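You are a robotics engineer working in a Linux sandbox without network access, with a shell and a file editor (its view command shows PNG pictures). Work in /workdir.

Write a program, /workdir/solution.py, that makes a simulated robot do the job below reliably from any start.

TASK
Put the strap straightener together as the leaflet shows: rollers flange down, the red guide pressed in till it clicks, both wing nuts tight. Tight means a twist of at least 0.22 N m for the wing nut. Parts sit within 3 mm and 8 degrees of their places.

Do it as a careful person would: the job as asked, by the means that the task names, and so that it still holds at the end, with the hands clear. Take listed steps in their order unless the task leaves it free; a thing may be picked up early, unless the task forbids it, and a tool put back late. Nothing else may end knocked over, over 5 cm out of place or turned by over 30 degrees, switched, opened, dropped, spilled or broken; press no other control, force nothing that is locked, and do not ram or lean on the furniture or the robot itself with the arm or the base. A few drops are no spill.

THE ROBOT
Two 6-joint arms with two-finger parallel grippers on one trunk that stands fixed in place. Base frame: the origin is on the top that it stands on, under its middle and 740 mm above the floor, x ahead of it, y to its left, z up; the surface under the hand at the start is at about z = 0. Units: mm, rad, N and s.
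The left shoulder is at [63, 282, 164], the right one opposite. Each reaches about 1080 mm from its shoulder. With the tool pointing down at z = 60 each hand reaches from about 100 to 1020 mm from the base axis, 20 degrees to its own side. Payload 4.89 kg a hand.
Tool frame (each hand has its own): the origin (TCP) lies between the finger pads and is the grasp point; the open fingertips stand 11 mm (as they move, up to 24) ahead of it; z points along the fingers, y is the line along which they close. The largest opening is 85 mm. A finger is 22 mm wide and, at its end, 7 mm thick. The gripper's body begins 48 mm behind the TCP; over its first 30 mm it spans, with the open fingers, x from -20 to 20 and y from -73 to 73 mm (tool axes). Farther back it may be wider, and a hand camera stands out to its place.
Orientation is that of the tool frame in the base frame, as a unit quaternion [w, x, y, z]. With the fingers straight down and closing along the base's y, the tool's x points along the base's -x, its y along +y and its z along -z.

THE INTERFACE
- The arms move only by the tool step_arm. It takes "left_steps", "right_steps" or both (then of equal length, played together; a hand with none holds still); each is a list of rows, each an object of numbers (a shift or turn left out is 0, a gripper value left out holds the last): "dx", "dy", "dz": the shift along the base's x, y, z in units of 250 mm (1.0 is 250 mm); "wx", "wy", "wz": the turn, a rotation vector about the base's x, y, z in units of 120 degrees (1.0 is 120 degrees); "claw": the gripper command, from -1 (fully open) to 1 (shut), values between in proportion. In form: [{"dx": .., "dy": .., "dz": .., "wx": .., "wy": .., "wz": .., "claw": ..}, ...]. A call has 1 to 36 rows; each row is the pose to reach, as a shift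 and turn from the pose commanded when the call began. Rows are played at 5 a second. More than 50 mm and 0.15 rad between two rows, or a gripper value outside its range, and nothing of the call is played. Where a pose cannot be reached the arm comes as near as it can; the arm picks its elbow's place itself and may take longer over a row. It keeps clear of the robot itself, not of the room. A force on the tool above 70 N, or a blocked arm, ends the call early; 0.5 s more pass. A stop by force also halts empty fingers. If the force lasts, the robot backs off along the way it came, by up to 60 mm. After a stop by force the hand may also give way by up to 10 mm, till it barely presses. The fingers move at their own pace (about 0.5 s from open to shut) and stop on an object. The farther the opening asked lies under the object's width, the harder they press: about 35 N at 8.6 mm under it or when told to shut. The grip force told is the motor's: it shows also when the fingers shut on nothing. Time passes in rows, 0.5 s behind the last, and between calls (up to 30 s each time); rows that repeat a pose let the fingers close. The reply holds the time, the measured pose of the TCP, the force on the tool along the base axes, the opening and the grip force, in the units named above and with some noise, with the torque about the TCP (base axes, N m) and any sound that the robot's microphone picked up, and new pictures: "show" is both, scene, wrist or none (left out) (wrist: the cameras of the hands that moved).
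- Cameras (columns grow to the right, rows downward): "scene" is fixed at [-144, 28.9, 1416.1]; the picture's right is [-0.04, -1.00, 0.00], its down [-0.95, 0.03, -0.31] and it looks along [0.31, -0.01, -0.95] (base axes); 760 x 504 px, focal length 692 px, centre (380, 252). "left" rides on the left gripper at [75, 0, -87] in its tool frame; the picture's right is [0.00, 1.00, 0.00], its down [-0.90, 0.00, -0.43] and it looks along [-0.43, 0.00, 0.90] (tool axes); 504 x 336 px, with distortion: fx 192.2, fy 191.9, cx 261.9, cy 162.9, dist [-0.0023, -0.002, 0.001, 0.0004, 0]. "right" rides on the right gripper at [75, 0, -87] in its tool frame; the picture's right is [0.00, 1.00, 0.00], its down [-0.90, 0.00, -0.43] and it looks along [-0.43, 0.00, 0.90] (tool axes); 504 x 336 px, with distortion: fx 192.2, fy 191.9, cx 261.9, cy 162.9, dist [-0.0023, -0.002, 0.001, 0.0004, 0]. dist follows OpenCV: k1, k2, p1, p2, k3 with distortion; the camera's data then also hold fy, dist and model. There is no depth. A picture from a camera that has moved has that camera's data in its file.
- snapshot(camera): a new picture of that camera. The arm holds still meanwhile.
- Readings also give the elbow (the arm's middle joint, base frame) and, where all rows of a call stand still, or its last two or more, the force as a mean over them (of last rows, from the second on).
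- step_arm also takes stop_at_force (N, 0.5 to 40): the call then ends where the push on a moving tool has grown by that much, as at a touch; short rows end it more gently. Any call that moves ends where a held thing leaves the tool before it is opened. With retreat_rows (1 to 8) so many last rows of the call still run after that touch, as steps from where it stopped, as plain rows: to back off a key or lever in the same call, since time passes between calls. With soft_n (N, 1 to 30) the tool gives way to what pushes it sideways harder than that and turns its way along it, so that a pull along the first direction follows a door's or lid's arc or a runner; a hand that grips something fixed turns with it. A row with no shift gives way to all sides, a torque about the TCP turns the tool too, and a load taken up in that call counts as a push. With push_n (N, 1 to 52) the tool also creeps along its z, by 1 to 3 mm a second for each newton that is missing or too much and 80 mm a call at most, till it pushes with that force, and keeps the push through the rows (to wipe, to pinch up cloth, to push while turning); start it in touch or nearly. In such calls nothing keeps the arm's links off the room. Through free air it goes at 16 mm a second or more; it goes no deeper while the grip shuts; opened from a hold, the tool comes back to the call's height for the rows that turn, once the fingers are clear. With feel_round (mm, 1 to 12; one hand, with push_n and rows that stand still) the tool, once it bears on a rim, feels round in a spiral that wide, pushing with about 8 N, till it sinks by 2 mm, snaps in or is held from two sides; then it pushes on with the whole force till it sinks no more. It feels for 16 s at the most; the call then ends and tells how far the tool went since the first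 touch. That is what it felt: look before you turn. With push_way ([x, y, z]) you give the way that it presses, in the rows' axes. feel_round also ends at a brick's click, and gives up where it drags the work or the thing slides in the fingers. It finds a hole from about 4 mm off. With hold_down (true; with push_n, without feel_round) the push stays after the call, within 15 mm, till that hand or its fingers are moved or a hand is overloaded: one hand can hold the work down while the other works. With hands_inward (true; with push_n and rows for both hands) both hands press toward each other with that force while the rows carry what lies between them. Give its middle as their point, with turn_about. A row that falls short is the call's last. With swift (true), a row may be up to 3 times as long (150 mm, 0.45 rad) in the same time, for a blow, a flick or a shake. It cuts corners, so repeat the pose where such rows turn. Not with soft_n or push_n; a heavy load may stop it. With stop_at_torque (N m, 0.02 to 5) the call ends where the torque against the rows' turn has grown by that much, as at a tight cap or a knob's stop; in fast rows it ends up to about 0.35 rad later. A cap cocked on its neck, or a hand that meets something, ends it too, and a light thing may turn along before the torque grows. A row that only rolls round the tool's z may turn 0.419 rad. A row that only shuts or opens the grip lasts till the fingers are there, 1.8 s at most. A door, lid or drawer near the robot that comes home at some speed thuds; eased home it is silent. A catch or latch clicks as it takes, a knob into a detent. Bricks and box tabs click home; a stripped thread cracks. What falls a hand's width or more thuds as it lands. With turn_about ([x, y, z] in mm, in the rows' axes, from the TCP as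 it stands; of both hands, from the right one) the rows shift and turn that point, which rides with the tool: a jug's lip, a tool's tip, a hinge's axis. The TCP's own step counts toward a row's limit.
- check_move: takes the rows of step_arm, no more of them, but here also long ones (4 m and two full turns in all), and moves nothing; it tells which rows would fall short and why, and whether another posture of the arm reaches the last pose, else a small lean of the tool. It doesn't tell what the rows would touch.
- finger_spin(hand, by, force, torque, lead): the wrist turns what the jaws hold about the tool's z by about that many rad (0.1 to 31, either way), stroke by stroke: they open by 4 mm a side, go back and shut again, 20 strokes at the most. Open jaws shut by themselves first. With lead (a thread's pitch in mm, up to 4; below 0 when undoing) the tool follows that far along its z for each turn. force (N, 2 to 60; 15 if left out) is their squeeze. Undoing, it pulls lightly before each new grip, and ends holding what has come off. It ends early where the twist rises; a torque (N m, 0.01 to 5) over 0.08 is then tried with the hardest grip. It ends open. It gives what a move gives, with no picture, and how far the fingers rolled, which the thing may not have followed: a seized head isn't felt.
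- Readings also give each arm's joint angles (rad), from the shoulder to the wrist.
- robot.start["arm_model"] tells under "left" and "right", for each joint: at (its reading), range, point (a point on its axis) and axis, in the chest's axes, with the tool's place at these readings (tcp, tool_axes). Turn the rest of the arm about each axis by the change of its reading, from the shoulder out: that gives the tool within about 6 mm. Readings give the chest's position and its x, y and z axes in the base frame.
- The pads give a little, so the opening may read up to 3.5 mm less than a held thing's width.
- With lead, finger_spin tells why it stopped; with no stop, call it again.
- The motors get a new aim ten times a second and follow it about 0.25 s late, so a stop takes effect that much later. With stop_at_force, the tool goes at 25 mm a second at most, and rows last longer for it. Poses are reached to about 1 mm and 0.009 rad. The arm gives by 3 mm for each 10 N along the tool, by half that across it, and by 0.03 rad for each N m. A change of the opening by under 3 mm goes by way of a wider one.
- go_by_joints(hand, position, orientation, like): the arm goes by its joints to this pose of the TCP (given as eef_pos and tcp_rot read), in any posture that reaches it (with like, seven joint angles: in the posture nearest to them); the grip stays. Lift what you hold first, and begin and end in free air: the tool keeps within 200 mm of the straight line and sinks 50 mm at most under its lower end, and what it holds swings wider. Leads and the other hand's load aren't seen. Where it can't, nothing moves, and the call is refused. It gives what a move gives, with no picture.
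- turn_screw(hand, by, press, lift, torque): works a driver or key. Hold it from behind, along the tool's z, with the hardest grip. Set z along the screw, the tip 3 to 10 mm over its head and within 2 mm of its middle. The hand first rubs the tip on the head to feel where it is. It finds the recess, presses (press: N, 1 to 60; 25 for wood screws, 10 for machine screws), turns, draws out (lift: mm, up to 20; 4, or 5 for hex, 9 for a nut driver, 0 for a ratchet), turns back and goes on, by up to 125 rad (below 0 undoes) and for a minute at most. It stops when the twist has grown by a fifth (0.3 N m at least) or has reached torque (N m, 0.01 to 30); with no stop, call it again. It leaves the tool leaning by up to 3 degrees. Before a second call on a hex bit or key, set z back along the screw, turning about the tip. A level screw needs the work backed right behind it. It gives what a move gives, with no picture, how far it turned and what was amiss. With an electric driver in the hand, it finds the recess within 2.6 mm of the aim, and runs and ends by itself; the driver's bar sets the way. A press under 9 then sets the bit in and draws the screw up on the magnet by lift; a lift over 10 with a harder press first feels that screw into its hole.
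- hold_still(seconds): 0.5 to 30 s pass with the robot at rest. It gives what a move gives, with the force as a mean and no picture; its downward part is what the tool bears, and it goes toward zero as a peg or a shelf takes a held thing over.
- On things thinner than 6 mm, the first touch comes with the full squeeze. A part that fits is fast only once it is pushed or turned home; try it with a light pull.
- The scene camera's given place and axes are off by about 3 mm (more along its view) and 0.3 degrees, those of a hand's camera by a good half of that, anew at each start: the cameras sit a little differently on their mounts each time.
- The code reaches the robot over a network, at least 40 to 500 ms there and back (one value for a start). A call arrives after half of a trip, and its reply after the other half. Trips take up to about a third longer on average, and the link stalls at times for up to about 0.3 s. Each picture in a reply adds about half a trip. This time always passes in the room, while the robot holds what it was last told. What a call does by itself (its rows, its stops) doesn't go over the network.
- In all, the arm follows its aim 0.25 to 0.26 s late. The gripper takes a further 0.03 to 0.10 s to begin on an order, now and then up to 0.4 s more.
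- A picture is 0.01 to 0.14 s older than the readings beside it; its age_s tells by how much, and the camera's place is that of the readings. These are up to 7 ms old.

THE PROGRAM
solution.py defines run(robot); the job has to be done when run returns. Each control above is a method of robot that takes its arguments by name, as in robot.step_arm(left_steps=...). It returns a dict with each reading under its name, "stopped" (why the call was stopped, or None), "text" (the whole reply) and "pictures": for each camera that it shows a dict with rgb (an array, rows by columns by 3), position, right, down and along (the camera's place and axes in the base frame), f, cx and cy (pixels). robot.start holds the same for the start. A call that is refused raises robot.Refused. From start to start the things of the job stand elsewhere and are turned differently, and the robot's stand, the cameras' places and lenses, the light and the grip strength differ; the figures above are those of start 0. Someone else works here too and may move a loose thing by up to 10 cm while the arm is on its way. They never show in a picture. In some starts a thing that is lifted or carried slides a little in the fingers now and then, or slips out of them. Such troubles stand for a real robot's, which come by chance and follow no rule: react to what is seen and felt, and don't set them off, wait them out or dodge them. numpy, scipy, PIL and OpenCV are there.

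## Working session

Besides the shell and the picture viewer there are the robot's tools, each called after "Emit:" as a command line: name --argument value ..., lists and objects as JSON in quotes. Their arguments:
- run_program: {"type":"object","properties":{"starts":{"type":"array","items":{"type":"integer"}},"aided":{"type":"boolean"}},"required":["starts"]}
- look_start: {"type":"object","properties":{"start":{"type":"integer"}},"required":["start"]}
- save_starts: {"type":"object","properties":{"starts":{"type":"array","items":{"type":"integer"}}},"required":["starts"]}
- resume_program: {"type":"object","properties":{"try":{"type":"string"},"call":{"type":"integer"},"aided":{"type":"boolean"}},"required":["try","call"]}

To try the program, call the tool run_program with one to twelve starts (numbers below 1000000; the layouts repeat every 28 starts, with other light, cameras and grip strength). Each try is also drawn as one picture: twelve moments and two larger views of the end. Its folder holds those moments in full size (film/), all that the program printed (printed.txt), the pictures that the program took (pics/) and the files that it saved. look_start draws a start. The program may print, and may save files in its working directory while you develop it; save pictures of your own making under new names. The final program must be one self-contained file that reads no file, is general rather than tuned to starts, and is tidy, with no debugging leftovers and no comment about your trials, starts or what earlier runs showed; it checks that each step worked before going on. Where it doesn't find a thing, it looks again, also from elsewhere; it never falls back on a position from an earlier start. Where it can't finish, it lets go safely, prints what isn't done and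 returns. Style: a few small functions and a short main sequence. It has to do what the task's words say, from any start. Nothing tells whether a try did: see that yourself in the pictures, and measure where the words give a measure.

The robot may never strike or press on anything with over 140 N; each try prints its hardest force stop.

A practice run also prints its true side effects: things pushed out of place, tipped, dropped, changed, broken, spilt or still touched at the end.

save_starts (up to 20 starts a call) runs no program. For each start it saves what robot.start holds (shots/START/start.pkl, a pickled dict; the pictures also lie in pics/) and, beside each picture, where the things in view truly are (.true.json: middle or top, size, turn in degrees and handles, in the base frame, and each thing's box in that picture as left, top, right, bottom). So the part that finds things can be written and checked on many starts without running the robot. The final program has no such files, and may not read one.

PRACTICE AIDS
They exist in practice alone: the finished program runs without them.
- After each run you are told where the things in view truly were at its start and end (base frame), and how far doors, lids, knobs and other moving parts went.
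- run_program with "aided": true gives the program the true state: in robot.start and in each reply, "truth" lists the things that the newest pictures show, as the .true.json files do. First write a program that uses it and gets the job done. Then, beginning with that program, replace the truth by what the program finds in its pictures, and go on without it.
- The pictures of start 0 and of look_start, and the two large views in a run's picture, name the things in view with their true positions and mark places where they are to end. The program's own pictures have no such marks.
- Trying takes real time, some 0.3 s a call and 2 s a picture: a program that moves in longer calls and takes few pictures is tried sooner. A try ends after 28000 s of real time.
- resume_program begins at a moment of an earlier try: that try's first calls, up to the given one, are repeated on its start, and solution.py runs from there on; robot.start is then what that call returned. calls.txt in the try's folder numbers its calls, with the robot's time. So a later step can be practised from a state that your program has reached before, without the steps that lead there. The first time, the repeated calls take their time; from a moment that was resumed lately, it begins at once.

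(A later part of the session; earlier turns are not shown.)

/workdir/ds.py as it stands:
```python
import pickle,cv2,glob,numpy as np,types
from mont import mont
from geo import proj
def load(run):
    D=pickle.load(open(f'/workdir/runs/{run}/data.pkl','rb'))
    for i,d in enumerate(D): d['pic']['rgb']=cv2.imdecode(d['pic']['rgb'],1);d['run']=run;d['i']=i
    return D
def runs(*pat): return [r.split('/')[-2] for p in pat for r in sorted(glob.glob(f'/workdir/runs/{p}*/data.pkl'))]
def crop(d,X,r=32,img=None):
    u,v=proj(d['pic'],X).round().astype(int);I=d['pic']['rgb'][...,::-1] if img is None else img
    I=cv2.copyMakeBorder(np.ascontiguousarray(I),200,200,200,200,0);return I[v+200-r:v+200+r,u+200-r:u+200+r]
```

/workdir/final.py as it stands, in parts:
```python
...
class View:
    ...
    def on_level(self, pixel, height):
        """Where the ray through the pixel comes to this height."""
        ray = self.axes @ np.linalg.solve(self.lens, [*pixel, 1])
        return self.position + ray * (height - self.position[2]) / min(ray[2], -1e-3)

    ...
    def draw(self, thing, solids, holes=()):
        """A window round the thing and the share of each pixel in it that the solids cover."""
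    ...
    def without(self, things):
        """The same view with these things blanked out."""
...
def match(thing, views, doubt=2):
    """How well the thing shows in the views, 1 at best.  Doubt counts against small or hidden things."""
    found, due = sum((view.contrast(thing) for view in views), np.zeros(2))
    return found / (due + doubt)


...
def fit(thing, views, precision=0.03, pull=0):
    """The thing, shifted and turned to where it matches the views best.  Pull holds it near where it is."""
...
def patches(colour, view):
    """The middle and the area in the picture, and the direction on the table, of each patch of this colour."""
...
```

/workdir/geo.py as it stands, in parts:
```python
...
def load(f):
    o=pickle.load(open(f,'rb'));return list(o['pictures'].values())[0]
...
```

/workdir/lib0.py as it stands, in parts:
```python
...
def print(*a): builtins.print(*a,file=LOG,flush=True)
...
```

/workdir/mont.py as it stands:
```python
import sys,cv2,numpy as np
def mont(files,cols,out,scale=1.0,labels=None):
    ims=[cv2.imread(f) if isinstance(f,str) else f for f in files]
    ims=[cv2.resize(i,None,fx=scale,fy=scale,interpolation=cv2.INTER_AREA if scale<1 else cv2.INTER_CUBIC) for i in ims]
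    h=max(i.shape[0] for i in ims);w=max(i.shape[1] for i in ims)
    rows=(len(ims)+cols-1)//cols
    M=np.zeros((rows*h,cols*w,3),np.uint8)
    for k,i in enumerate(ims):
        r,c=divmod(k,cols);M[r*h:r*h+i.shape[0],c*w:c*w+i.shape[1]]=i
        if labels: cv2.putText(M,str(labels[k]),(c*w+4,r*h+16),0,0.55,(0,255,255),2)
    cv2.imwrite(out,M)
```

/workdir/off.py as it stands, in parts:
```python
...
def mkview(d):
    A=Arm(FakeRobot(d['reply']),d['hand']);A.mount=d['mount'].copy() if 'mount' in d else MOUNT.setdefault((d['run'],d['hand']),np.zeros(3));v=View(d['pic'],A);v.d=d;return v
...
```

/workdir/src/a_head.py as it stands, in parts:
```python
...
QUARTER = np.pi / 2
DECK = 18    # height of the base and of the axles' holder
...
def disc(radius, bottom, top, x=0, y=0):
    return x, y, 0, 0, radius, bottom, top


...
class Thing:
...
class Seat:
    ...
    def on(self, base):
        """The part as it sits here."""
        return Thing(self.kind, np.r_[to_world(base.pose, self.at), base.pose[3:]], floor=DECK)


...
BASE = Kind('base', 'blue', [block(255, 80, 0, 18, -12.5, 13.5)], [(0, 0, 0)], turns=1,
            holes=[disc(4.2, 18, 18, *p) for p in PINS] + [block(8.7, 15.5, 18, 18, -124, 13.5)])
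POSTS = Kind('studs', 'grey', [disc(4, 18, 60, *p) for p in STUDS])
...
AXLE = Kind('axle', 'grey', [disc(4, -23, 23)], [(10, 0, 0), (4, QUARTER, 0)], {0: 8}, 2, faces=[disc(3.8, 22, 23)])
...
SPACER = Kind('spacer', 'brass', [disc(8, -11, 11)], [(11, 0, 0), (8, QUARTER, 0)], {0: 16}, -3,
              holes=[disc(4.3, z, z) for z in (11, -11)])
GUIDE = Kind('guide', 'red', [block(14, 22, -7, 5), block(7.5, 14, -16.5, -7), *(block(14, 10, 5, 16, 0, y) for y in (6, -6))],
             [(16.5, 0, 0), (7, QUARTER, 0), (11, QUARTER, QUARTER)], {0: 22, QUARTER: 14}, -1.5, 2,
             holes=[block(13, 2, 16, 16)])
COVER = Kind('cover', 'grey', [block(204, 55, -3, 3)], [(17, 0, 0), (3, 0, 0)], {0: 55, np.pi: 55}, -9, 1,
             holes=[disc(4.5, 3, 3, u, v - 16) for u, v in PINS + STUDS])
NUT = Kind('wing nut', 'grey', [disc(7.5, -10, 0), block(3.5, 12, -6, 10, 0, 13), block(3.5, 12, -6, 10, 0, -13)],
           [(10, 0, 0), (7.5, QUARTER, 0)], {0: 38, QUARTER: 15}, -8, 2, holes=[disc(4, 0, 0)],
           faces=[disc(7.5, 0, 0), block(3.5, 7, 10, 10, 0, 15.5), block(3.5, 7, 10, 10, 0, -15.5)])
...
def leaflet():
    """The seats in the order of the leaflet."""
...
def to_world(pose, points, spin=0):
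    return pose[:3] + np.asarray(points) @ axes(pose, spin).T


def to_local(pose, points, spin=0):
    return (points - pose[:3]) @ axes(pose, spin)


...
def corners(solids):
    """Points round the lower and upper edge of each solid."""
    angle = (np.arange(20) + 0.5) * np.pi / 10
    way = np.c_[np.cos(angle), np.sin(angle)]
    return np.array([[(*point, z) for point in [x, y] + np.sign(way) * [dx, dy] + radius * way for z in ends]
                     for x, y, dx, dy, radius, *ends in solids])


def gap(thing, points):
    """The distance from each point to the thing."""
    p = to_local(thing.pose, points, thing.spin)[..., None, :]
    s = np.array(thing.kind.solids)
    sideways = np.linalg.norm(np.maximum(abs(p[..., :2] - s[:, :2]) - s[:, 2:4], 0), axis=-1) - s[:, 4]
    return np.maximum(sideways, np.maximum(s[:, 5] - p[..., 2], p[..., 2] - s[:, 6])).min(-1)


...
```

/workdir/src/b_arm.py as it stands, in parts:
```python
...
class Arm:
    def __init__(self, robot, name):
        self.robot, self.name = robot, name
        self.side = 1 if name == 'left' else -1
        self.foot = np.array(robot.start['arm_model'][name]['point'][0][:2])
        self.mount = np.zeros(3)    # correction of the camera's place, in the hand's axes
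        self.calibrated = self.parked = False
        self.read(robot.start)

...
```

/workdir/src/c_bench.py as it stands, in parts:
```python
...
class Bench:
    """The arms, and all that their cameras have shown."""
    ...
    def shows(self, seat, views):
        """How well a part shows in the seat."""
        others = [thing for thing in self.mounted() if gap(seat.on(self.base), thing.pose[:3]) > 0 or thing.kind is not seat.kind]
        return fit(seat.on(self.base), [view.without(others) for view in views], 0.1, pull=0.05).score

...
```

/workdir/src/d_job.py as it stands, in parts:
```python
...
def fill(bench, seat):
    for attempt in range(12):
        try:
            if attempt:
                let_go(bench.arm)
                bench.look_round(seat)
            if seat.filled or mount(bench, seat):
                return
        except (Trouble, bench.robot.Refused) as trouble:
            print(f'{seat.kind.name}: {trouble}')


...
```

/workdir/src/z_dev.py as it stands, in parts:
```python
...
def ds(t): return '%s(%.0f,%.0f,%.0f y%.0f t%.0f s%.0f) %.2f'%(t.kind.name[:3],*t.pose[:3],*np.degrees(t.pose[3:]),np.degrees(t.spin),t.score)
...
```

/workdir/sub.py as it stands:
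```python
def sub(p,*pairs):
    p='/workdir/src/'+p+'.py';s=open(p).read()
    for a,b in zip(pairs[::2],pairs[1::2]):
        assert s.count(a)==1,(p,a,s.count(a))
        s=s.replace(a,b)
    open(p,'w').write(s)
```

```bash
cd /workdir; for f in runs/02[2-6]*/log.txt; do awk -v f=$f '/ PLAN /{p=$3} /pick_up\/grip/{n++} /left the tool/ && !/TROUBLE/{print f, n, substr(p,1,3), $1, $3, $5,$6,$7,$8,$9,$10,$11}' $f; done | cut -c1-170; python3 - <<'E'
import pickle
D=pickle.load(open('/workdir/runs/026_start22/data.pkl','rb'))
s={}
for d in D:
    for t in d['truth'] or []: s.setdefault(t['name'],t)
for k,t in s.items(): print(k,t['centre'],t['size'],t.get('foot_top_z'))
E
```

```text
runs/023_start13/log.txt 2 spa 165.5 insert/travel/go/step [406.9, -174.1, 125.3] w 0.1 F [-0.4,
runs/025_start0/log.txt 3 axl 143.3 insert/settle/go/step [254.3, -45.2, 80.4] w 0.0 F [0.2,
runs/025_start3/log.txt 12 spa 604.9 insert/travel/go/step [403.2, -319.9, 125.3] w 0.0 F [-0.3,
runs/025_start9/log.txt 3 axl 182.6 insert/settle/go/step [139.3, -45.5, 122.7] w 0.1 F [0.1,
runs/026_start11/log.txt 24 win 3218.0 pick_up/rise/go/step [380.7, -319.5, 124.8] w 0.0 F [0.2,
runs/026_start16/log.txt 4 axl 201.7 pick_up/grip/step [251.8, -112.8, 49.6] w 0.0 F [0.4,
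runs/026_start18/log.txt 7 whi 350.1 pick_up/rise/go/step [218.2, 9.9, 98.6] w 0.1 F [-0.1,
straightener base [244.0, 37.0, 30.0] [255.0, 80.0, 60.0] [0.0, 60.0]
axle [57.0, 276.0, 28.0] [8.0, 8.0, 46.0] [5.0, 51.0]
roller [131.0, 17.0, 11.0] [36.0, 34.0, 21.0] [0.0, 21.0]
brass spacer [295.0, -181.0, 11.0] [17.0, 16.0, 22.0] [0.0, 22.0]
cover plate [362.0, 64.0, 17.0] [204.0, 55.0, 6.0] [14.0, 20.0]
wing nut [390.0, 199.0, 10.0] [38.0, 15.0, 20.0] [0.0, 20.0]
strap guide [453.0, -274.0, 17.0] [14.0, 22.0, 33.0] [0.0, 33.0]
```

```bash
cd /workdir; ./ev 026_start20 100 520 200 | grep -v "pick_up/look\|THINGS\|SHOWS\|insert/look" | head -40; echo;  ./ev 026_start16 500 1100 170 | grep "PLAN\|TROUBLE" | head -20
```

```text
 110.4 l insert/insert/press/step {'push_n': 10, 'feel_round': 4} [225.4, 26.2, 55.2] w 7.8 F [-1.0, 0.8, 1.7] stopped in row 4 (left hand): it sank and bears again, or is held from two sides;  the le
 114.2 PIC 14 look [224.3, 26.7, 125.5, -185.6, -23.5]
 114.2 PLAN axl(82,59,28 y90 t0 s0) 0.77 left seat [85.3, 62.4, 53.8, -134.8, 11.2] [262.8, -1.9, 55.8, 234.2, 11.2] w 8 crowd 14
 122.1 PLAN axl(81,59,28 y149 t0 s0) 0.71 left seat [83.9, 63.3, 53.8, -120.7, 11.2] [261.7, -1.3, 55.8, 249.2, 11.2] w 8 crowd 15
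 134.7 l pick_up/grip/step {} [84.9, 64.6, 53.9] w 7.9 F [0.6, 0.0, -0.4] 
 141.5 TROUBLE insert DROPPED axle 1 at [211.5, 17.3, 125.0, -113.5, 11.3]
 154.1 PLAN axl(94,117,28 y107 t0 s0) 0.68 left seat [97.5, 120.3, 53.8, -132.9, 11.2] [262.0, -1.8, 55.8, 234.1, 11.2] w 8 crowd 15
 169.7 PLAN axl(93,118,28 y107 t0 s0) 0.77 left seat [96.6, 120.5, 53.8, -147.9, 11.2] [262.9, -2.7, 55.8, 219.1, 11.2] w 8 crowd 20
 182.4 l pick_up/grip/step {} [96.5, 120.8, 54.6] w 7.6 F [-0.8, -0.8, -0.6] 
 198.8 l insert/insert/press/step {'push_n': 10, 'feel_round': 4} [263.0, -3.2, 56.1] w 7.6 F [-0.8, 2.8, 1.7] stopped in row 4 (left hand): it sank and bears again, or is held from two sides;  the le
 202.1 PIC 24 look [262.6, -3.8, 124.4, -140.9, 10.5]
 202.1 PLAN axl(87,88,28 y139 t0 s0) 0.65 left seat [87.3, 88.4, 54.3, -145.9, 0.0] [228.5, -30.9, 56.3, 218.9, 0.0] w 8 crowd 21
 208.6 PLAN axl(88,89,28 y157 t0 s0) 0.73 left seat [91.4, 91.4, 53.8, -142.7, 11.2] [232.1, -28.0, 55.8, 218.9, 11.2] w 8 crowd 18
 220.9 l pick_up/grip/step {} [91.9, 91.3, 53.7] w 8.0 F [-0.9, -0.1, 0.9] 
 234.9 l insert/insert/press/step {'push_n': 10, 'feel_round': 4} [233.8, -26.6, 55.6] w 7.6 F [0.2, 0.1, 0.5] stopped in row 4 (left hand): it sank and bears again, or is held from two sides;  the le
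 238.3 PIC 28 look [234.6, -27.7, 125.7, -141.1, 11.2]
 238.3 PLAN axl(105,176,28 y93 t0 s0) 0.77 left seat [107.7, 171.6, 53.8, -57.1, -11.2] [255.7, -65.4, 55.8, -51.0, -11.2] w 8 crowd 7
 246.1 PLAN axl(104,177,28 y93 t0 s0) 0.74 left seat [107.0, 173.1, 53.8, -57.1, -11.2] [255.7, -65.4, 55.8, -51.0, -11.2] w 8 crowd 6
 258.1 l pick_up/grip/step {} [108.4, 173.1, 53.3] w 7.5 F [-0.4, 0.3, -0.3] 
 265.8 TROUBLE insert DROPPED axle 3 at [255.9, -65.4, 125.0, -51.0, -11.2]
 278.8 PLAN axl(274,-52,22 y-96 t90 s0) 0.80 left RELAY [273.3, -61.7, 46.3, -96.4, 0.0] [260.0, 180.2, 28.3, 270.0, 0.0] w 8 crowd 5
 298.1 PLAN axl(274,-58,4 y-97 t90 s0) 0.93 left seat [270.7, -81.8, 25.5, -97.0, -45.0] [231.7, -64.8, 54.0, 8.9, 45.0] w 8 crowd 29
 305.2 l pick_up/approach/travel/go/step {} [263.4, -129.1, 84.6] w 21.9 F [-0.3, -1.3, 3.2] stopped in row 16 (left hand): the force on the tool passed its limit at 70 N (the readings are from after 
 305.2 TROUBLE pick_up/approach/travel/go stopped in row 16 (left hand): the force on the tool passed its limit at 70 N (the readings are from after the stop)
 321.2 PLAN axl(274,-58,4 y-97 t90 s0) 0.93 left seat [270.7, -81.8, 25.5, -97.0, -45.0] [231.8, -64.8, 54.0, 9.0, 45.0] w 8 crowd 29
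 340.9 TROUBLE pick_up/refind the part is not where it was seen
 358.2 PLAN axl(276,-41,4 y-97 t90 s0) 0.86 left seat [273.1, -65.2, 25.5, -97.2, -45.0] [231.9, -64.8, 54.0, 9.0, 45.0] w 8 crowd 30
 378.7 PLAN axl(276,-43,4 y-97 t90 s0) 0.86 left seat [274.0, -64.1, 26.8, -96.6, -33.8] [232.3, -70.8, 51.6, 24.0, 56.2] w 8 crowd 30
 389.2 l pick_up/go/step {'stop_at_force': 8} [272.0, -76.8, 44.3] w 22.2 F [0.0, 0.9, 0.4] stopped in row 3 (left hand): TOUCH
 389.2 TROUBLE pick_up/go stopped in row 3 (left hand): TOUCH
 404.9 PLAN axl(275,-52,22 y-97 t90 s0) 0.86 left RELAY [273.4, -61.8, 46.3, -97.5, 0.0] [260.0, 180.2, 28.3, 270.0, 0.0] w 8 crowd 5
 422.1 PLAN axl(274,-58,4 y-97 t90 s0) 0.94 left seat [271.3, -81.6, 25.5, -96.8, -45.0] [232.0, -64.9, 54.0, 9.0, 45.0] w 8 crowd 45
 428.8 l pick_up/approach/travel/go/step {} [265.0, -129.0, 84.5] w 22.0 F [-0.5, -0.6, 2.0] stopped in row 16 (left hand): the force on the tool passed its limit at 70 N (the readings are from after 
 428.8 TROUBLE pick_up/approach/travel/go stopped in row 16 (left hand): the force on the tool passed its limit at 70 N (the readings are from after the stop)
 444.9 PLAN axl(274,-58,4 y-97 t90 s0) 0.94 left seat [271.3, -81.6, 25.5, -96.8, -45.0] [232.1, -64.9, 54.0, 9.0, 45.0] w 8 crowd 45
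 463.1 PLAN axl(275,-49,22 y-97 t90 s0) 0.83 left RELAY [273.9, -59.2, 46.3, -97.0, 0.0] [260.0, 180.1, 28.3, 270.0, 0.0] w 8 crowd 5
 480.7 l pick_up/grip/step {} [274.5, -61.0, 45.9] w 7.1 F [0.7, 0.1, -1.3] 
 488.4 l set_down/go/step {'stop_at_force': 3} [259.9, 180.4, 27.7] w 6.9 F [0.8, -0.1, 1.3] stopped in row 6 (left hand): TOUCH
 502.6 PLAN axl(261,189,4 y-89 t90 s0) 0.64 left seat [261.4, 165.3, 25.5, -88.8, -45.0] [272.9, -52.8, 54.0, 204.0, 45.0] w 8 crowd 0
 514.1 PLAN axl(262,192,4 y-89 t90 s0) 0.59 left seat [261.9, 168.1, 25.5, -89.0, -45.0] [272.9, -52.8, 54.0, 204.0, 45.0] w 8 crowd 0

 500.1 TROUBLE pick_up/go stopped in row 2 (left hand): TOUCH
 513.5 PLAN axl(265,-94,22 y172 t90 s0) 0.83 left RELAY [286.8, -96.8, 44.8, -7.7, -33.8] [341.6, 140.1, 26.8, 0.0, -33.8] w 8 crowd 98
 527.1 PLAN axl(264,-94,22 y172 t90 s0) 0.84 left RELAY [254.3, -93.0, 46.3, -188.3, 0.0] [325.0, 101.4, 28.3, 300.0, 0.0] w 8 crowd 53
 544.6 TROUBLE pick_up/go stopped in row 2 (left hand): TOUCH
 558.4 PLAN axl(265,-94,22 y172 t90 s0) 0.83 left RELAY [286.9, -96.9, 44.8, -7.6, -33.8] [341.6, 140.1, 26.8, 0.0, -33.8] w 8 crowd 99
 571.5 PLAN axl(264,-94,22 y172 t90 s0) 0.83 left RELAY [254.1, -92.8, 46.3, -7.8, 0.0] [311.3, 115.1, 28.3, 330.0, 0.0] w 8 crowd 68
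 584.9 TROUBLE pick_up/go stopped in row 2 (left hand): TOUCH
 598.2 PLAN axl(265,-94,22 y-6 t90 s0) 0.81 left RELAY [286.9, -96.5, 44.8, -6.4, -33.8] [341.6, 140.0, 26.8, 0.0, -33.8] w 8 crowd 93
 611.8 PLAN axl(264,-94,22 y-6 t90 s0) 0.86 left RELAY [254.1, -93.0, 46.3, -186.2, 0.0] [325.0, 101.4, 28.3, 300.0, 0.0] w 8 crowd 73
 629.5 TROUBLE pick_up/go stopped in row 2 (left hand): TOUCH
 643.8 PLAN axl(265,-94,22 y173 t90 s0) 0.81 left RELAY [286.6, -96.3, 44.8, -7.0, -33.8] [341.6, 140.1, 26.8, 0.0, -33.8] w 8 crowd 95
 657.4 PLAN axl(264,-94,22 y173 t90 s0) 0.83 left RELAY [254.4, -92.5, 46.3, -7.4, 0.0] [311.3, 115.1, 28.3, 330.0, 0.0] w 8 crowd 87
 670.7 TROUBLE pick_up/go stopped in row 2 (left hand): TOUCH
 735.6 PLAN axl(265,-94,22 y-7 t90 s0) 0.82 left RELAY [286.9, -96.7, 44.8, -6.9, -33.8] [341.6, 140.1, 26.8, 0.0, -33.8] w 8 crowd 95
 742.9 PLAN axl(264,-94,22 y-7 t90 s0) 0.84 left RELAY [285.9, -96.4, 44.8, -6.7, -33.8] [341.6, 140.1, 26.8, 0.0, -33.8] w 8 crowd 98
 769.4 TROUBLE pick_up/go stopped in row 4 (left hand): TOUCH
 891.8 PLAN axl(496,393,22 y94 t90 s0) 0.72 left RELAY [496.3, 383.2, 46.3, -85.9, 0.0] [320.0, 100.1, 28.3, 270.0, 0.0] w 8 crowd 70
 931.6 TROUBLE pick_up/approach/travel/go stopped in row 23 (left hand): the force on the tool passed its limit at 85 N (the readings are from after the stop)
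1055.3 PLAN axl(482,293,28 y-107 t0 s0) 0.57 left seat [473.6, 288.3, 53.7, 28.4, 22.5] [245.7, -171.5, 55.7, 26.3, 22.5] w 8 crowd 3
1094.7 PLAN axl(487,291,28 y-107 t0 s0) 0.41 left seat [478.7, 287.0, 53.7, 28.4, 22.5] [245.7, -171.5, 55.7, 26.3, 22.5] w 8 crowd 4
```

```bash
cd /workdir; cat > t31.py <<'E'
# survey groups with truth -> groups.pkl
from off import *
import pickle,sys
NAME={'axle':AXLE,'brass spacer':SPACER,'wing nut':NUT,'strap guide':GUIDE,'cover plate':COVER,'roller':None}
G=[]
for r in ds.runs('025','026'):
    try: D=ds.load(r)
    except Exception as e: print(r,e);continue
    i=0;last=None
    while i<len(D):
        tag=D[i]['tag']
        if 'look_round' in tag or 'calibrate' in tag:
            j=i
            while j<len(D) and D[j]['tag']==tag and j-i<4: j+=1
            g=D[i:j];i=j
            if len(g)<3: continue
            nxt=D[min(j,len(D)-1)];seen=[]
            for d in g:
                for x in d['truth'] or []:
                    if x['name'] in NAME and not any(y['name']==x['name'] and np.linalg.norm(np.subtract(x['centre'],y['centre']))<3 for y in seen): seen.append(x)
            b=nxt['base'];on=[(x['name'],to_local(b,np.array(x['centre'])).round(),x['tilt']) for x in seen if gap(Thing(BASE,b),np.r_[x['centre'][:2],0])<3]
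            key=sorted((n,*(u/3).round(),t//10) for n,u,t in on)
            if key==last: continue
            last=key
            for d in g: d['mount']=nxt['mount'] if nxt['hand']==d['hand'] else d['mount']
            G.append(dict(run=r,i=g[0]['i'],pics=g,base=b,on=on,filled=g[0]['filled'],tag=tag))
        else: i+=1
for g in G:
    for d in g['pics']: d['pic']=dict(d['pic'],rgb=cv2.imencode('.png',d['pic']['rgb'])[1])
pickle.dump(G[:len(G)//2],open('groups_a.pkl','wb'));pickle.dump(G[len(G)//2:],open('groups_b.pkl','wb'));print(len(G))
E
python3 t31.py; ls -la groups_*
```

```text
143
-rw-r--r-- 1 agent agent 65149661 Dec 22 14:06 groups_a.pkl
-rw-r--r-- 1 agent agent 67748809 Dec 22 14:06 groups_b.pkl
```

```bash
cd /workdir; cp -r src src_026; cat > t32.py <<'E'
# seat scores against truth
from off import *
import pickle,sys,collections
TN={'axle':'axle','white roller':'roller','orange roller':'roller','spacer':'brass spacer','guide':'strap guide','cover':'cover plate','wing nut':'wing nut'}
def groups():
    for f in 'ab':
        for g in pickle.load(open(f'groups_{f}.pkl','rb')):
            for d in g['pics']: d['pic']['rgb']=cv2.imdecode(d['pic']['rgb'],1)
            b=Bench.__new__(Bench);b.seats=leaflet();b.base=Thing(BASE,g['base'].copy());b.things=[];b.overviews=[];b.misses=[]
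            used=set()
            for s,f in zip(b.seats,g['filled']):
                hit=[k for k,(n,u,t) in enumerate(g['on']) if n==TN[s.kind.name] and np.linalg.norm(u[:2]-s.at[:2])<3.5 and abs(u[2]-s.at[2]+8*(s.kind is NUT))<3 and t<8]
                s.true=bool(hit);used|=set(hit);s.filled=f
            g['strays']=[x for k,x in enumerate(g['on']) if k not in used]
            yield g,b,[mkview(d) for d in g['pics']]
if __name__=='__main__':
    S=collections.defaultdict(list)
    for g,b,views in groups():
        n=sum(g['filled'])
        for k,s in enumerate(b.seats):
            if s.kind is NUT or (k<5 and b.seats[k+5].filled) or (b.seats[13].filled and k<12) or k>(4 if n<5 else 9 if n<10 else 13): continue
            S[s.kind.name,s.true].append((round(b.shows(s,views),2),g['run'][1:3]+'_'+g['run'][9:],g['i'],k))
    for k,v in sorted(S.items()):
        v=sorted(v,reverse=not k[1]);print(k,len(v),'median',v[len(v)//2][0],*['%.2f/%s/%d/s%d'%x for x in v[:9]])
E
python3 t32.py
```

```text
('axle', False) 242 median -0.0 0.35/26_15/44/s3 0.29/26_16/45/s2 0.24/26_19/43/s3 0.23/26_16/27/s2 0.21/25_0/45/s2 0.16/25_0/36/s2 0.15/26_19/75/s3 0.13/26_15/32/s3 0.12/26_11/52/s0
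('axle', True) 275 median 0.76 -0.00/26_18/63/s2 0.01/26_11/37/s0 0.10/26_18/74/s2 0.48/26_17/37/s0 0.56/25_0/45/s1 0.57/25_5/49/s3 0.57/26_11/72/s4 0.58/25_0/95/s2 0.59/25_0/58/s2
('cover', False) 19 median -0.02 0.01/26_10/116/s13 0.01/26_10/87/s13 -0.01/26_21/311/s13 -0.01/26_21/125/s13 -0.01/25_13/57/s13 -0.02/26_21/343/s13 -0.02/26_21/280/s13 -0.02/26_21/249/s13 -0.02/26_21/218/s13
('cover', True) 7 median 0.72 0.53/26_10/136/s13 0.56/26_10/130/s13 0.70/25_13/83/s13 0.72/25_5/87/s13 0.73/26_11/286/s13 0.74/26_10/146/s13 0.78/25_2/77/s13
('guide', False) 23 median -0.0 0.66/25_2/77/s12 0.65/25_13/83/s12 0.44/26_10/130/s12 0.38/26_10/136/s12 0.04/26_21/311/s12 0.04/26_21/249/s12 0.04/26_21/187/s12 0.04/26_21/125/s12 0.02/26_19/139/s12
('guide', True) 3 median 0.65 0.62/26_11/286/s12 0.65/25_5/87/s12 0.66/26_10/146/s12
('orange roller', False) 35 median -0.0 0.02/26_10/49/s6 0.01/26_10/53/s6 -0.00/26_18/74/s8 -0.00/26_18/63/s8 -0.00/26_18/49/s8 -0.00/26_18/49/s6 -0.00/26_18/43/s8 -0.00/26_18/43/s6 -0.00/26_18/37/s8
('orange roller', True) 69 median 0.73 0.60/25_13/57/s8 0.61/25_13/57/s6 0.61/25_5/49/s6 0.62/25_13/47/s6 0.64/26_10/116/s6 0.66/26_10/116/s8 0.66/26_19/159/s8 0.67/26_10/87/s6 0.67/26_11/132/s8
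('spacer', False) 17 median -0.0 -0.00/26_21/379/s11 -0.00/26_21/343/s11 -0.00/26_21/311/s11 -0.00/26_21/280/s11 -0.00/26_21/249/s11 -0.00/26_21/218/s11 -0.00/26_21/187/s11 -0.00/26_21/156/s11 -0.00/26_21/125/s11
('spacer', True) 21 median 0.13 0.02/26_10/116/s10 0.05/26_10/87/s10 0.07/26_10/111/s11 0.09/26_10/87/s11 0.11/25_8/61/s10 0.11/26_19/153/s11 0.11/26_21/125/s10 0.11/26_21/187/s10 0.13/26_21/156/s10
('white roller', False) 72 median -0.01 0.46/26_11/52/s5 0.25/26_19/153/s9 0.22/26_19/139/s9 0.18/26_18/63/s7 0.13/26_11/37/s5 0.09/26_19/159/s9 0.06/26_17/93/s7 0.05/26_17/117/s7 0.05/26_17/87/s7
('white roller', True) 84 median 0.67 0.44/25_13/47/s5 0.47/26_10/87/s9 0.47/26_10/116/s9 0.48/26_10/87/s7 0.48/26_10/116/s7 0.49/25_13/57/s9 0.51/25_13/57/s7 0.55/25_13/47/s7 0.55/26_10/87/s5
```

```bash
cd /workdir; cat > t33.py <<'E'
from t32 import *
rows=[]
for g,b,views in groups():
    if (g['run'],g['i']) in [('026_start10',116),('026_start10',87),('025_start8',61),('026_start19',153),('026_start21',125)]:
        s=b.seats[10];t=s.on(b.base);ims=[]
        for v in views:
            ims.append(cv2.resize(ds.crop(v.d,t.pose[:3]+[0,0,10],18),None,fx=5,fy=5,interpolation=cv2.INTER_CUBIC))
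            ims.append(cv2.resize(ds.crop(v.d,t.pose[:3]+[0,0,10],18,np.uint8(np.dstack([v.maps['brass']*255]*3))),None,fx=5,fy=5,interpolation=cv2.INTER_NEAREST))
        while len(ims)<8: ims.append(ims[0]*0)
        rows.append(np.hstack(ims))
cv2.imwrite('v/a.png',np.vstack(rows))
E
python3 t33.py
```

```text
(no output)
```

View /workdir/v/a.png

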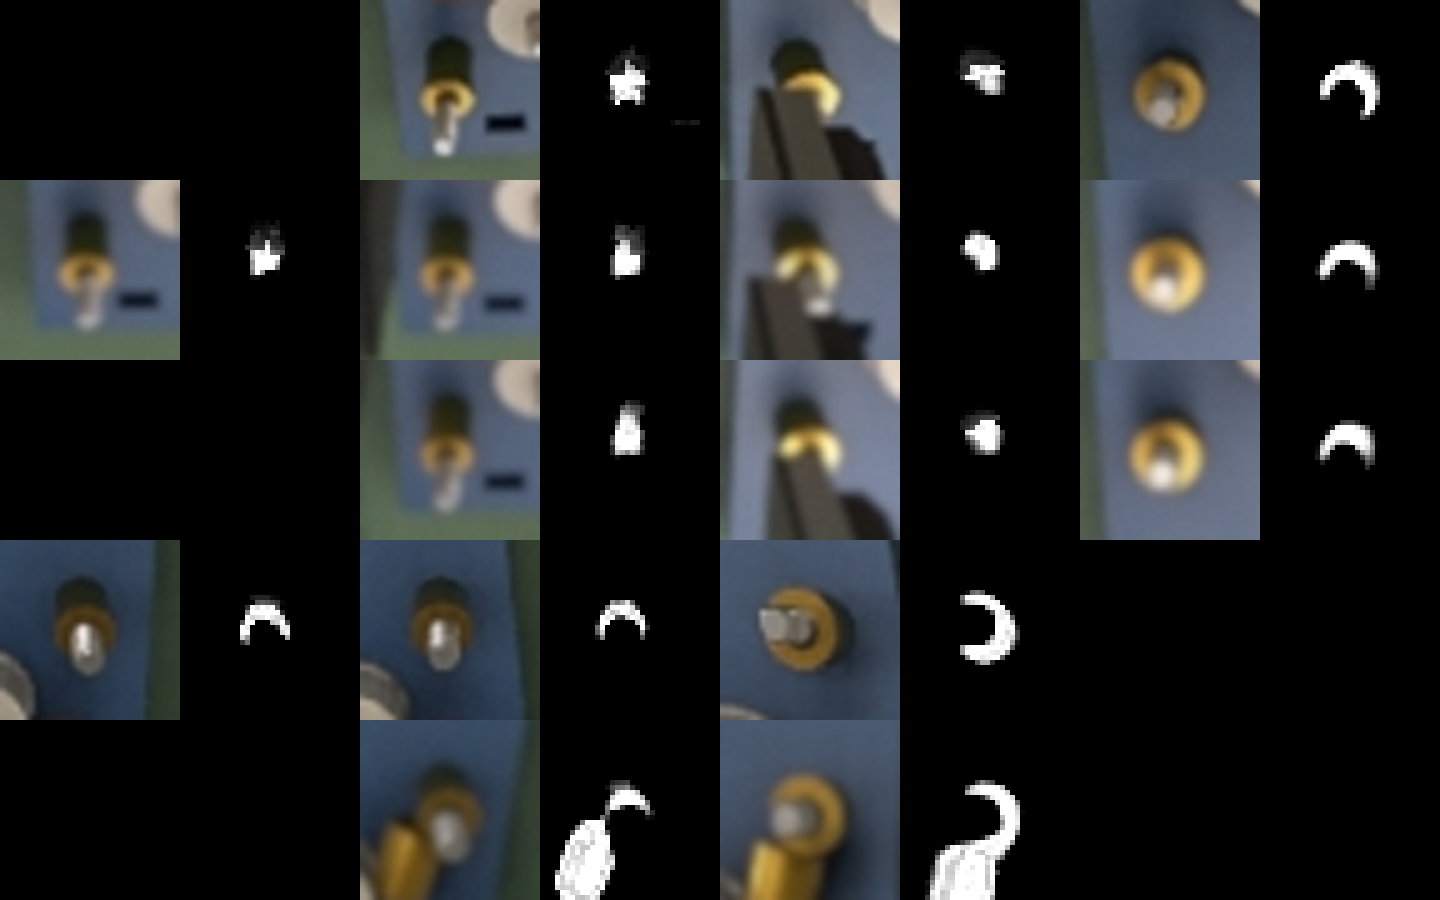

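```bash
cd /workdir; cat > t34.py <<'E'
from t32 import *
S=collections.defaultdict(list)
RING=replace(SPACER,faces=[disc(8,11,11)],holes=())
for g,b,views in groups():
    n=sum(g['filled'])
    if n<9 or b.seats[13].filled: continue
    for k in (10,11):
        s=b.seats[k];t=s.on(b.base)
        others=[x.on(b.base) for x in b.seats if x.filled and x is not s]
        V=[v.without(others) for v in views]
        for name,th in (('solid',t),('ring',replace(t,kind=RING)),('noholes',replace(t,kind=replace(SPACER,holes=())))):
            S[name,s.true].append((round(fit(th,V,0.1,pull=0.05).score,2),g['run'][1:3]+'_'+g['run'][9:],g['i'],k))
for k,v in sorted(S.items()):
    v=sorted(v,reverse=not k[1]);print(k,len(v),'median',v[len(v)//2][0],*['%.2f/%s/%d/s%d'%x for x in v[:6]])
E
python3 t34.py
```

```text
('noholes', False) 37 median -0.0 -0.00/26_21/379/s11 -0.00/26_21/343/s11 -0.00/26_21/311/s11 -0.00/26_21/280/s11 -0.00/26_21/249/s11 -0.00/26_21/218/s11
('noholes', True) 21 median 0.2 0.10/26_21/125/s10 0.10/26_21/311/s10 0.11/26_21/187/s10 0.13/26_21/249/s10 0.16/26_10/111/s11 0.16/26_10/116/s10
('ring', False) 37 median -0.0 -0.00/26_21/379/s11 -0.00/26_21/343/s11 -0.00/26_21/311/s11 -0.00/26_21/280/s11 -0.00/26_21/249/s11 -0.00/26_21/218/s11
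('ring', True) 21 median 0.29 0.22/26_21/125/s10 0.22/26_21/187/s10 0.23/26_21/311/s10 0.24/26_10/87/s10 0.24/26_21/280/s10 0.24/26_21/379/s10
('solid', False) 37 median -0.03 0.08/26_11/187/s10 0.07/26_11/169/s10 0.03/26_21/156/s11 0.03/26_21/48/s10 0.03/26_11/169/s11 0.03/25_13/47/s10
('solid', True) 21 median 0.2 0.05/26_19/153/s11 0.07/26_10/111/s11 0.07/26_19/153/s10 0.07/26_21/187/s10 0.08/26_21/125/s10 0.08/26_21/249/s10
```

```bash
cd /workdir; python3 - <<'E'
from sub import sub
sub('a_head',
"""    faces: list = None      # polished steel shows its own colour on these upward faces only
""","""    faces: list = None      # the upward faces of a polished part
""",
"""        return abs(np.sin(self.pose[4])) > 0.56

""","""        return abs(np.sin(self.pose[4])) > 0.56

    @property
    def faces(self):
        \"\"\"Polished sides mirror their surroundings.  Only brass that mirrors the table keeps its colour.\"\"\"
        return self.kind.faces if self.upright and (self.floor or self.kind.colour != 'brass') else None

    @property
    def outline(self):
        return to_world(self.pose, corners(tuple(self.kind.solids)).reshape(-1, 3), self.spin)

""",
"""    plain: float = 1        # the match at which a look alone proves that the part is home
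""","""    least: float = 0.3      # the match that a part shows when it is home
""",
"""[(10, 0, 0), (4, QUARTER, 0)], {0: 8}, 2, faces=[disc(3.8, 22, 23)])""",
"""[(10, 0, 0), (4, QUARTER, 0), (23, 0, 0)], {0: 8}, 2,
            faces=[disc(3.8, 22, 23)])""",
"""              holes=[disc(4.3, z, z) for z in (11, -11)])""","""              holes=[disc(4.3, z, z) for z in (11, -11)], faces=[disc(8, 11, 11)])""",
"(u, v, 30), 11, 0.48)","(u, v, 30), 11)","35, 0.42)","35)","42, 0.15)","42, 0.1)","20, 0.58)","20)")
sub('c_see',
"(kind.colour, kind.faces, holes) if thing.upright and kind.faces else","(kind.colour, thing.faces, holes) if thing.faces else",
"""def fit(thing, views, precision=0.03, pull=0):
    \"\"\"The thing, shifted and turned to where it matches the views best.  Pull holds it near where it is.\"\"\"
    reach = np.abs(corners(tuple(thing.kind.solids))).max()
    steps = np.array([3, 3, 0, 3 / reach if thing.lying or thing.kind.turns <= 2 else 0, 0])

    def score(pose):
        return match(replace(thing, pose=pose), views) - pull * np.linalg.norm((pose - thing.pose)[:4] * [1, 1, 0, reach])
""","""def fit(thing, views, precision=0.03, pull=0, lift=False):
    \"\"\"The thing, shifted and turned to where it matches the views best.  Pull holds it near where it is.\"\"\"
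    reach = np.abs(corners(tuple(thing.kind.solids))).max()
    steps = np.array([3, 3, 4 * lift, 3 / reach if thing.lying or thing.kind.turns <= 2 else 0, 0])

    def score(pose):
        change = (pose - thing.pose)[:4] * [1, 1, 1, reach]
        return match(replace(thing, pose=pose), views) - pull * np.linalg.norm(change) - 0.006 * abs(change[2])
""",
"""def possible(thing):
    \"\"\"An axle stands only in a hole, and nothing behind the robot counts.\"\"\"
    return thing.pose[0] > -50 and (thing.kind is not AXLE or thing.lying or thing.floor == DECK)


def guesses(kind, view, middle, area, direction):
    \"\"\"The ways in which a part of this kind could lie where the patch is.\"\"\"
    for floor in (0, DECK):
        for height, tilt, spin in kind.rests:
            faces = kind.faces if kind.faces and not tilt else None
            place = view.on_level(middle, floor + height + (faces[0][6] if faces else 0))[:2]
            thing = Thing(kind, np.r_[place, floor + height, direction, tilt], spin, floor)
            if np.linalg.norm(place - view.place[:2]) > 150 + 0.85 * view.place[2] or not possible(thing):
                continue
            if not 0.3 < area / (view.draw(thing, faces or kind.solids)[1].sum() + 1) < 2:
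                continue
            if kind.turns == 1:     # a long part, which may be only half in the picture
                poses = [np.r_[to_world(thing.pose, [shift, 0, 0]), direction + turn, 0]
                         for shift in range(-64, 65, 8) for turn in (0, np.pi)]
            else:
                poses = [thing.pose + [0, 0, 0, k * np.pi / 12, 0] for k in range(24 if thing.lying else 24 // kind.turns)]
            yield from sorted((replace(thing, pose=pose) for pose in poses), key=lambda t: -match(t, [view]))[:2 + 2 * (kind.turns == 1)]
""","""def guesses(kind, view, patch, floors=(0, DECK)):
    \"\"\"The ways in which a part of this kind could lie where the patch is.\"\"\"
    middle, area, direction = patch
    for floor, (height, tilt, spin) in product(floors, kind.rests):
        thing = Thing(kind, np.r_[0, 0, floor + height, direction, tilt], spin, floor)
        thing.pose[:2] = view.on_level(middle, floor + height + (thing.faces[0][6] if thing.faces else 0))[:2]
        if thing.pose[0] < -50 or np.linalg.norm(thing.pose[:2] - view.place[:2]) > 150 + 0.85 * view.place[2]:
            continue
        if thing.outline[:, 2].min() < -2 or not 0.3 < area / (view.draw(thing, thing.faces or kind.solids)[1].sum() + 1) < 2:
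            continue
        if kind.turns == 1:     # a long part, which may be only half in the picture
            poses = [np.r_[to_world(thing.pose, [shift, 0, 0]), direction + turn, 0]
                     for shift in range(-64, 65, 8) for turn in (0, np.pi)]
        else:
            poses = [thing.pose + [0, 0, 0, k * np.pi / 12, 0] for k in range(24 if thing.lying else 24 // kind.turns)]
        ways = sorted((replace(thing, pose=pose) for pose in poses), key=lambda way: -match(way, [view]))
        yield from ways[:2 + 2 * (kind.turns == 1)]
""",
"guesses(kind, view, *patch) if","guesses(kind, view, patch) if")
E
cat > t35.py <<'E'
from t32 import *
import time
LEDGES=(DECK,39,46,53)
def under(b,p): return gap(b.base,p[:3]*[1,1,0])
def uncovered(b,views,kind,seat=None):
    things=[s.on(b.base) for s in b.seats if s.filled and s is not seat]+[Thing(POSTS,b.base.pose)]*(kind.colour=='grey')
    return [v.without(things) for v in views]
def on_base(b,kind,views):
    views=uncovered(b,views,kind)
    ways=[way for view in views for patch in patches(kind.colour,view) if under(b,view.on_level(patch[0],40))<25
          for way in guesses(kind,view,patch,LEDGES) if under(b,way.pose)<5 and (kind is not AXLE or way.lying or way.pose[2]-way.floor>20)]
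    ways=sorted(ways,key=lambda w:-match(w,views,12))[:6]+[s.on(b.base) for s in b.seats if s.kind is kind and not s.filled]
    ways=[fit(w,views,0.1,0.002,lift=True) for w in ways]
    return sorted(ways,key=lambda w:-match(w,views,12)),views
for g,b,views in groups():
    for s in b.seats: s.filled=s.filled and (s.true or s.kind is GUIDE or g['filled'][13] or (s.kind is AXLE and g['filled'][b.seats.index(s)+5]))
    n=sum(g['filled']);kinds={s.kind for s in b.seats[:n+1] if not s.filled and s.kind is not NUT}
    t0=time.time();out=[]
    for k in kinds:
        w,V=on_base(b,k,views);w=w[0]
        out.append('%s%s t%.0f %.2f/%.2f'%(k.name[:3],to_local(b.base.pose,w.pose[:3]).round().astype(int).tolist(),np.degrees(w.pose[4]),w.score,match(w,V,12)) if w.score>.2 else k.name[:3]+' -')
    tr=['%s%s t%d'%(n[:3],u.astype(int).tolist(),t) for n,u,t in g['strays']]
    if tr or any('-'!=o[-1] for o in out): print(g['run'][1:3]+'_'+g['run'][9:],g['i'],len(views),'%.0fs'%(time.time()-t0),*out,'|',*tr)
E
python3 t35.py | cut -c1-200
```

```text
25_0 22 4 0s axl[-20, 1, 22] t90 0.64/0.62 | axl[-21, 1, 22] t90
25_0 36 4 0s axl[-18, 3, 22] t90 0.64/0.62 | axl[-19, 3, 22] t90
25_0 45 4 0s axl[-17, 9, 21] t90 0.63/0.61 | axl[-18, 7, 22] t90
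25_0 58 4 0s axl[-25, -2, 22] t90 0.63/0.61 | axl[-26, -2, 22] t90
25_0 95 4 0s axl[-25, -1, 21] t90 0.60/0.58 | axl[-25, -1, 22] t90
25_0 114 4 0s axl[-24, -1, 22] t90 0.64/0.62 | axl[-24, -2, 22] t90
25_9 22 4 0s axl[1, 19, 22] t90 0.82/0.79 | axl[0, 20, 22] t90
26_10 21 4 0s axl[0, 18, 22] t90 0.82/0.80 | axl[1, 19, 22] t90
26_10 27 4 0s axl[89, -19, 62] t0 0.27/0.19 |
26_10 49 4 0s ora[-18, 42, 34] t96 0.80/0.77 | rol[-18, 42, 34] t96
26_10 53 4 1s ora[-18, 42, 34] t96 0.77/0.75 | rol[-19, 43, 34] t96
26_10 111 4 0s spa[88, 32, 29] t0 0.28/0.24 |
26_10 116 4 0s spa[88, 32, 29] t0 0.40/0.38 |
26_11 37 4 1s whi[-56, -2, 63] t0 0.70/0.69 | rol[-55, -4, 58] t16
26_11 52 4 0s axl - whi[-50, -4, 29] t0 0.79/0.76 | rol[-49, -4, 29] t0 axl[-49, -4, 41] t0
26_11 62 4 0s whi - | axl[-49, -4, 41] t0
26_11 72 4 1s whi - ora[79, 9, 29] t180 0.81/0.78 | rol[78, 8, 29] t180 axl[-50, -4, 41] t0
26_11 78 4 0s whi - ora - | axl[-50, -4, 41] t0
26_11 126 4 1s whi[109, 12, 29] t180 0.77/0.73 | rol[109, 13, 29] t180 axl[-50, -4, 41] t0
26_11 132 4 0s whi - | axl[-50, -4, 41] t0
26_11 169 4 0s whi - | axl[-50, -4, 41] t0
26_11 187 4 0s whi - | axl[-49, -4, 41] t0
26_11 256 4 0s whi[-31, 7, 32] t96 0.31/0.32 | axl[-39, -2, 22] t90
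26_11 286 4 0s | axl[-39, -2, 22] t90
26_14 17 4 0s axl[-29, 28, 22] t90 0.85/0.82 | axl[-29, 29, 22] t90
26_14 27 4 0s axl[-30, 29, 22] t90 0.82/0.80 | axl[-31, 30, 22] t90
26_14 53 4 0s axl[-38, 36, 21] t90 0.78/0.75 | axl[-38, 38, 22] t90
26_14 102 4 0s axl[-37, 37, 22] t90 0.73/0.69 | axl[-37, 38, 22] t90
26_14 133 4 0s axl[-37, 37, 22] t90 0.80/0.76 | axl[-37, 38, 22] t90
26_14 151 4 0s axl[-37, 37, 22] t90 0.80/0.76 | axl[-37, 38, 22] t90
26_14 175 4 0s axl[-37, 37, 22] t90 0.74/0.70 | axl[-38, 38, 22] t90
26_14 224 4 0s axl[-38, 36, 21] t90 0.77/0.76 | axl[-37, 38, 22] t90
26_15 32 4 0s axl[28, 29, 20] t90 0.77/0.75 | axl[27, 28, 22] t90
26_15 44 4 0s axl[29, 29, 21] t90 0.77/0.74 | axl[28, 29, 22] t90
26_15 61 4 0s axl[11, 29, 22] t90 0.80/0.77 | axl[11, 28, 22] t90
26_16 21 4 0s axl[1, 2, 21] t90 0.81/0.78 | axl[2, 1, 22] t90
26_16 27 4 0s axl[3, 3, 22] t90 0.82/0.79 | axl[2, 2, 22] t90
26_16 33 4 0s axl[6, 3, 21] t90 0.82/0.79 | axl[5, 3, 22] t90
26_16 39 4 0s axl[6, 3, 21] t90 0.83/0.80 | axl[6, 3, 22] t90
26_16 45 4 0s axl[1, 3, 21] t90 0.81/0.78 | axl[0, 2, 22] t90
26_16 59 4 0s axl[-18, 6, 22] t90 0.80/0.77 | axl[-18, 5, 22] t90
26_16 167 4 0s axl[-18, 5, 22] t90 0.79/0.77 | axl[-17, 6, 22] t90
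26_16 202 4 0s axl[-17, 7, 22] t90 0.79/0.75 | axl[-17, 6, 22] t90
26_17 37 4 1s whi[-70, 13, 35] t96 0.78/0.74 | rol[-70, 13, 34] t96
26_17 57 4 1s whi[12, 13, 35] t96 0.78/0.74 | rol[11, 14, 34] t96
26_17 75 4 0s whi[12, 13, 36] t96 0.74/0.72 | rol[11, 14, 34] t96
26_17 87 4 0s whi[12, 13, 36] t96 0.78/0.75 | rol[11, 13, 34] t96
26_17 93 4 0s whi[12, 13, 35] t96 0.78/0.74 | rol[11, 13, 34] t96
26_17 117 4 0s whi[13, 12, 35] t96 0.78/0.74 | rol[12, 13, 34] t96
26_18 37 4 1s whi[-25, 2, 35] t96 0.83/0.81 | rol[-25, 3, 34] t96
26_18 43 4 1s whi[-22, 4, 37] t96 0.69/0.68 | rol[-22, 4, 34] t96
26_18 63 4 0s whi[-9, -6, 59] t0 0.48/0.50 | rol[-6, -4, 59] t30
26_18 74 4 0s whi[-1, 1, 26] t180 0.82/0.79 |
26_19 1 4 0s axl[79, 0, 76] t0 0.27/0.24 |
26_19 17 4 0s axl[-55, 25, 39] t0 0.85/0.67 | axl[-56, 25, 41] t0
26_19 43 4 0s axl[26, 8, 20] t90 0.80/0.78 | axl[25, 9, 22] t90 axl[-56, 25, 41] t0
26_19 49 4 0s axl[27, 8, 21] t90 0.80/0.78 | axl[26, 8, 22] t90 axl[-56, 25, 41] t0
26_19 55 4 0s axl[-56, 25, 41] t0 0.82/0.55 | axl[-56, 25, 41] t0
26_19 63 4 0s axl[25, 34, 40] t0 0.87/0.80 | axl[26, 33, 41] t0
26_19 69 4 0s axl[96, 0, 23] t90 0.79/0.77 | axl[97, -1, 22] t90 axl[26, 33, 41] t0
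26_19 75 4 0s axl[96, 3, 21] t90 0.82/0.79 | axl[97, 3, 22] t90 axl[26, 33, 41] t0
26_19 107 4 0s axl[97, 4, 22] t90 0.82/0.75 whi[91, 3, 35] t96 0.21/0.20 | axl[96, 4, 22] t90 axl[58, -9, 41] t0
26_19 139 4 1s spa - whi[60, 5, 29] t0 0.54/0.52 | axl[95, 4, 22] t90 rol[60, 4, 34] t18 axl[81, -19, 22] t90
26_19 153 4 1s whi[61, 5, 29] t0 0.60/0.57 gui - | axl[95, 4, 22] t90 rol[60, 4, 34] t18 axl[81, -19, 22] t90
26_19 159 4 1s whi[60, 8, 32] t0 0.64/0.63 gui - | axl[95, 4, 22] t90 rol[60, 6, 33] t17 axl[81, -19, 22] t90
26_20 31 4 0s axl[16, 48, 22] t90 0.80/0.77 | axl[15, 48, 22] t90
26_20 58 4 0s axl[-36, -6, 76] t0 0.29/0.21 |
26_20 76 4 0s axl[40, 45, 22] t90 0.76/0.75 | axl[39, 43, 22] t90
26_20 88 4 0s axl[40, 45, 22] t90 0.78/0.75 | axl[39, 43, 22] t90
26_20 94 4 0s axl[40, 45, 22] t90 0.73/0.70 | axl[39, 43, 22] t90
26_21 58 4 0s spa[-68, 24, 26] t90 0.73/0.68 | bra[-68, 24, 26] t90
26_21 94 4 0s spa[-68, 24, 25] t90 0.72/0.62 | bra[-67, 24, 26] t90
26_21 125 4 0s spa[-68, 24, 26] t90 0.76/0.64 | bra[-69, 24, 26] t90
26_21 156 4 0s spa[-69, 24, 26] t90 0.73/0.63 | bra[-68, 24, 26] t90
26_21 187 4 0s spa[-69, 25, 27] t90 0.74/0.64 | bra[-69, 24, 26] t90
26_21 218 4 0s spa[-69, 24, 26] t90 0.73/0.63 | bra[-68, 24, 26] t90
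26_21 249 4 0s spa[-69, 25, 27] t90 0.72/0.63 | bra[-69, 24, 26] t90
26_21 280 4 0s spa[-68, 24, 26] t90 0.72/0.62 | bra[-68, 24, 26] t90
26_21 311 4 0s spa[-69, 25, 28] t90 0.73/0.62 | bra[-69, 24, 26] t90
26_21 343 4 0s spa[-69, 24, 26] t90 0.74/0.63 | bra[-68, 24, 26] t90
26_21 379 4 0s spa[-69, 25, 26] t90 0.72/0.62 | bra[-68, 24, 26] t90
```

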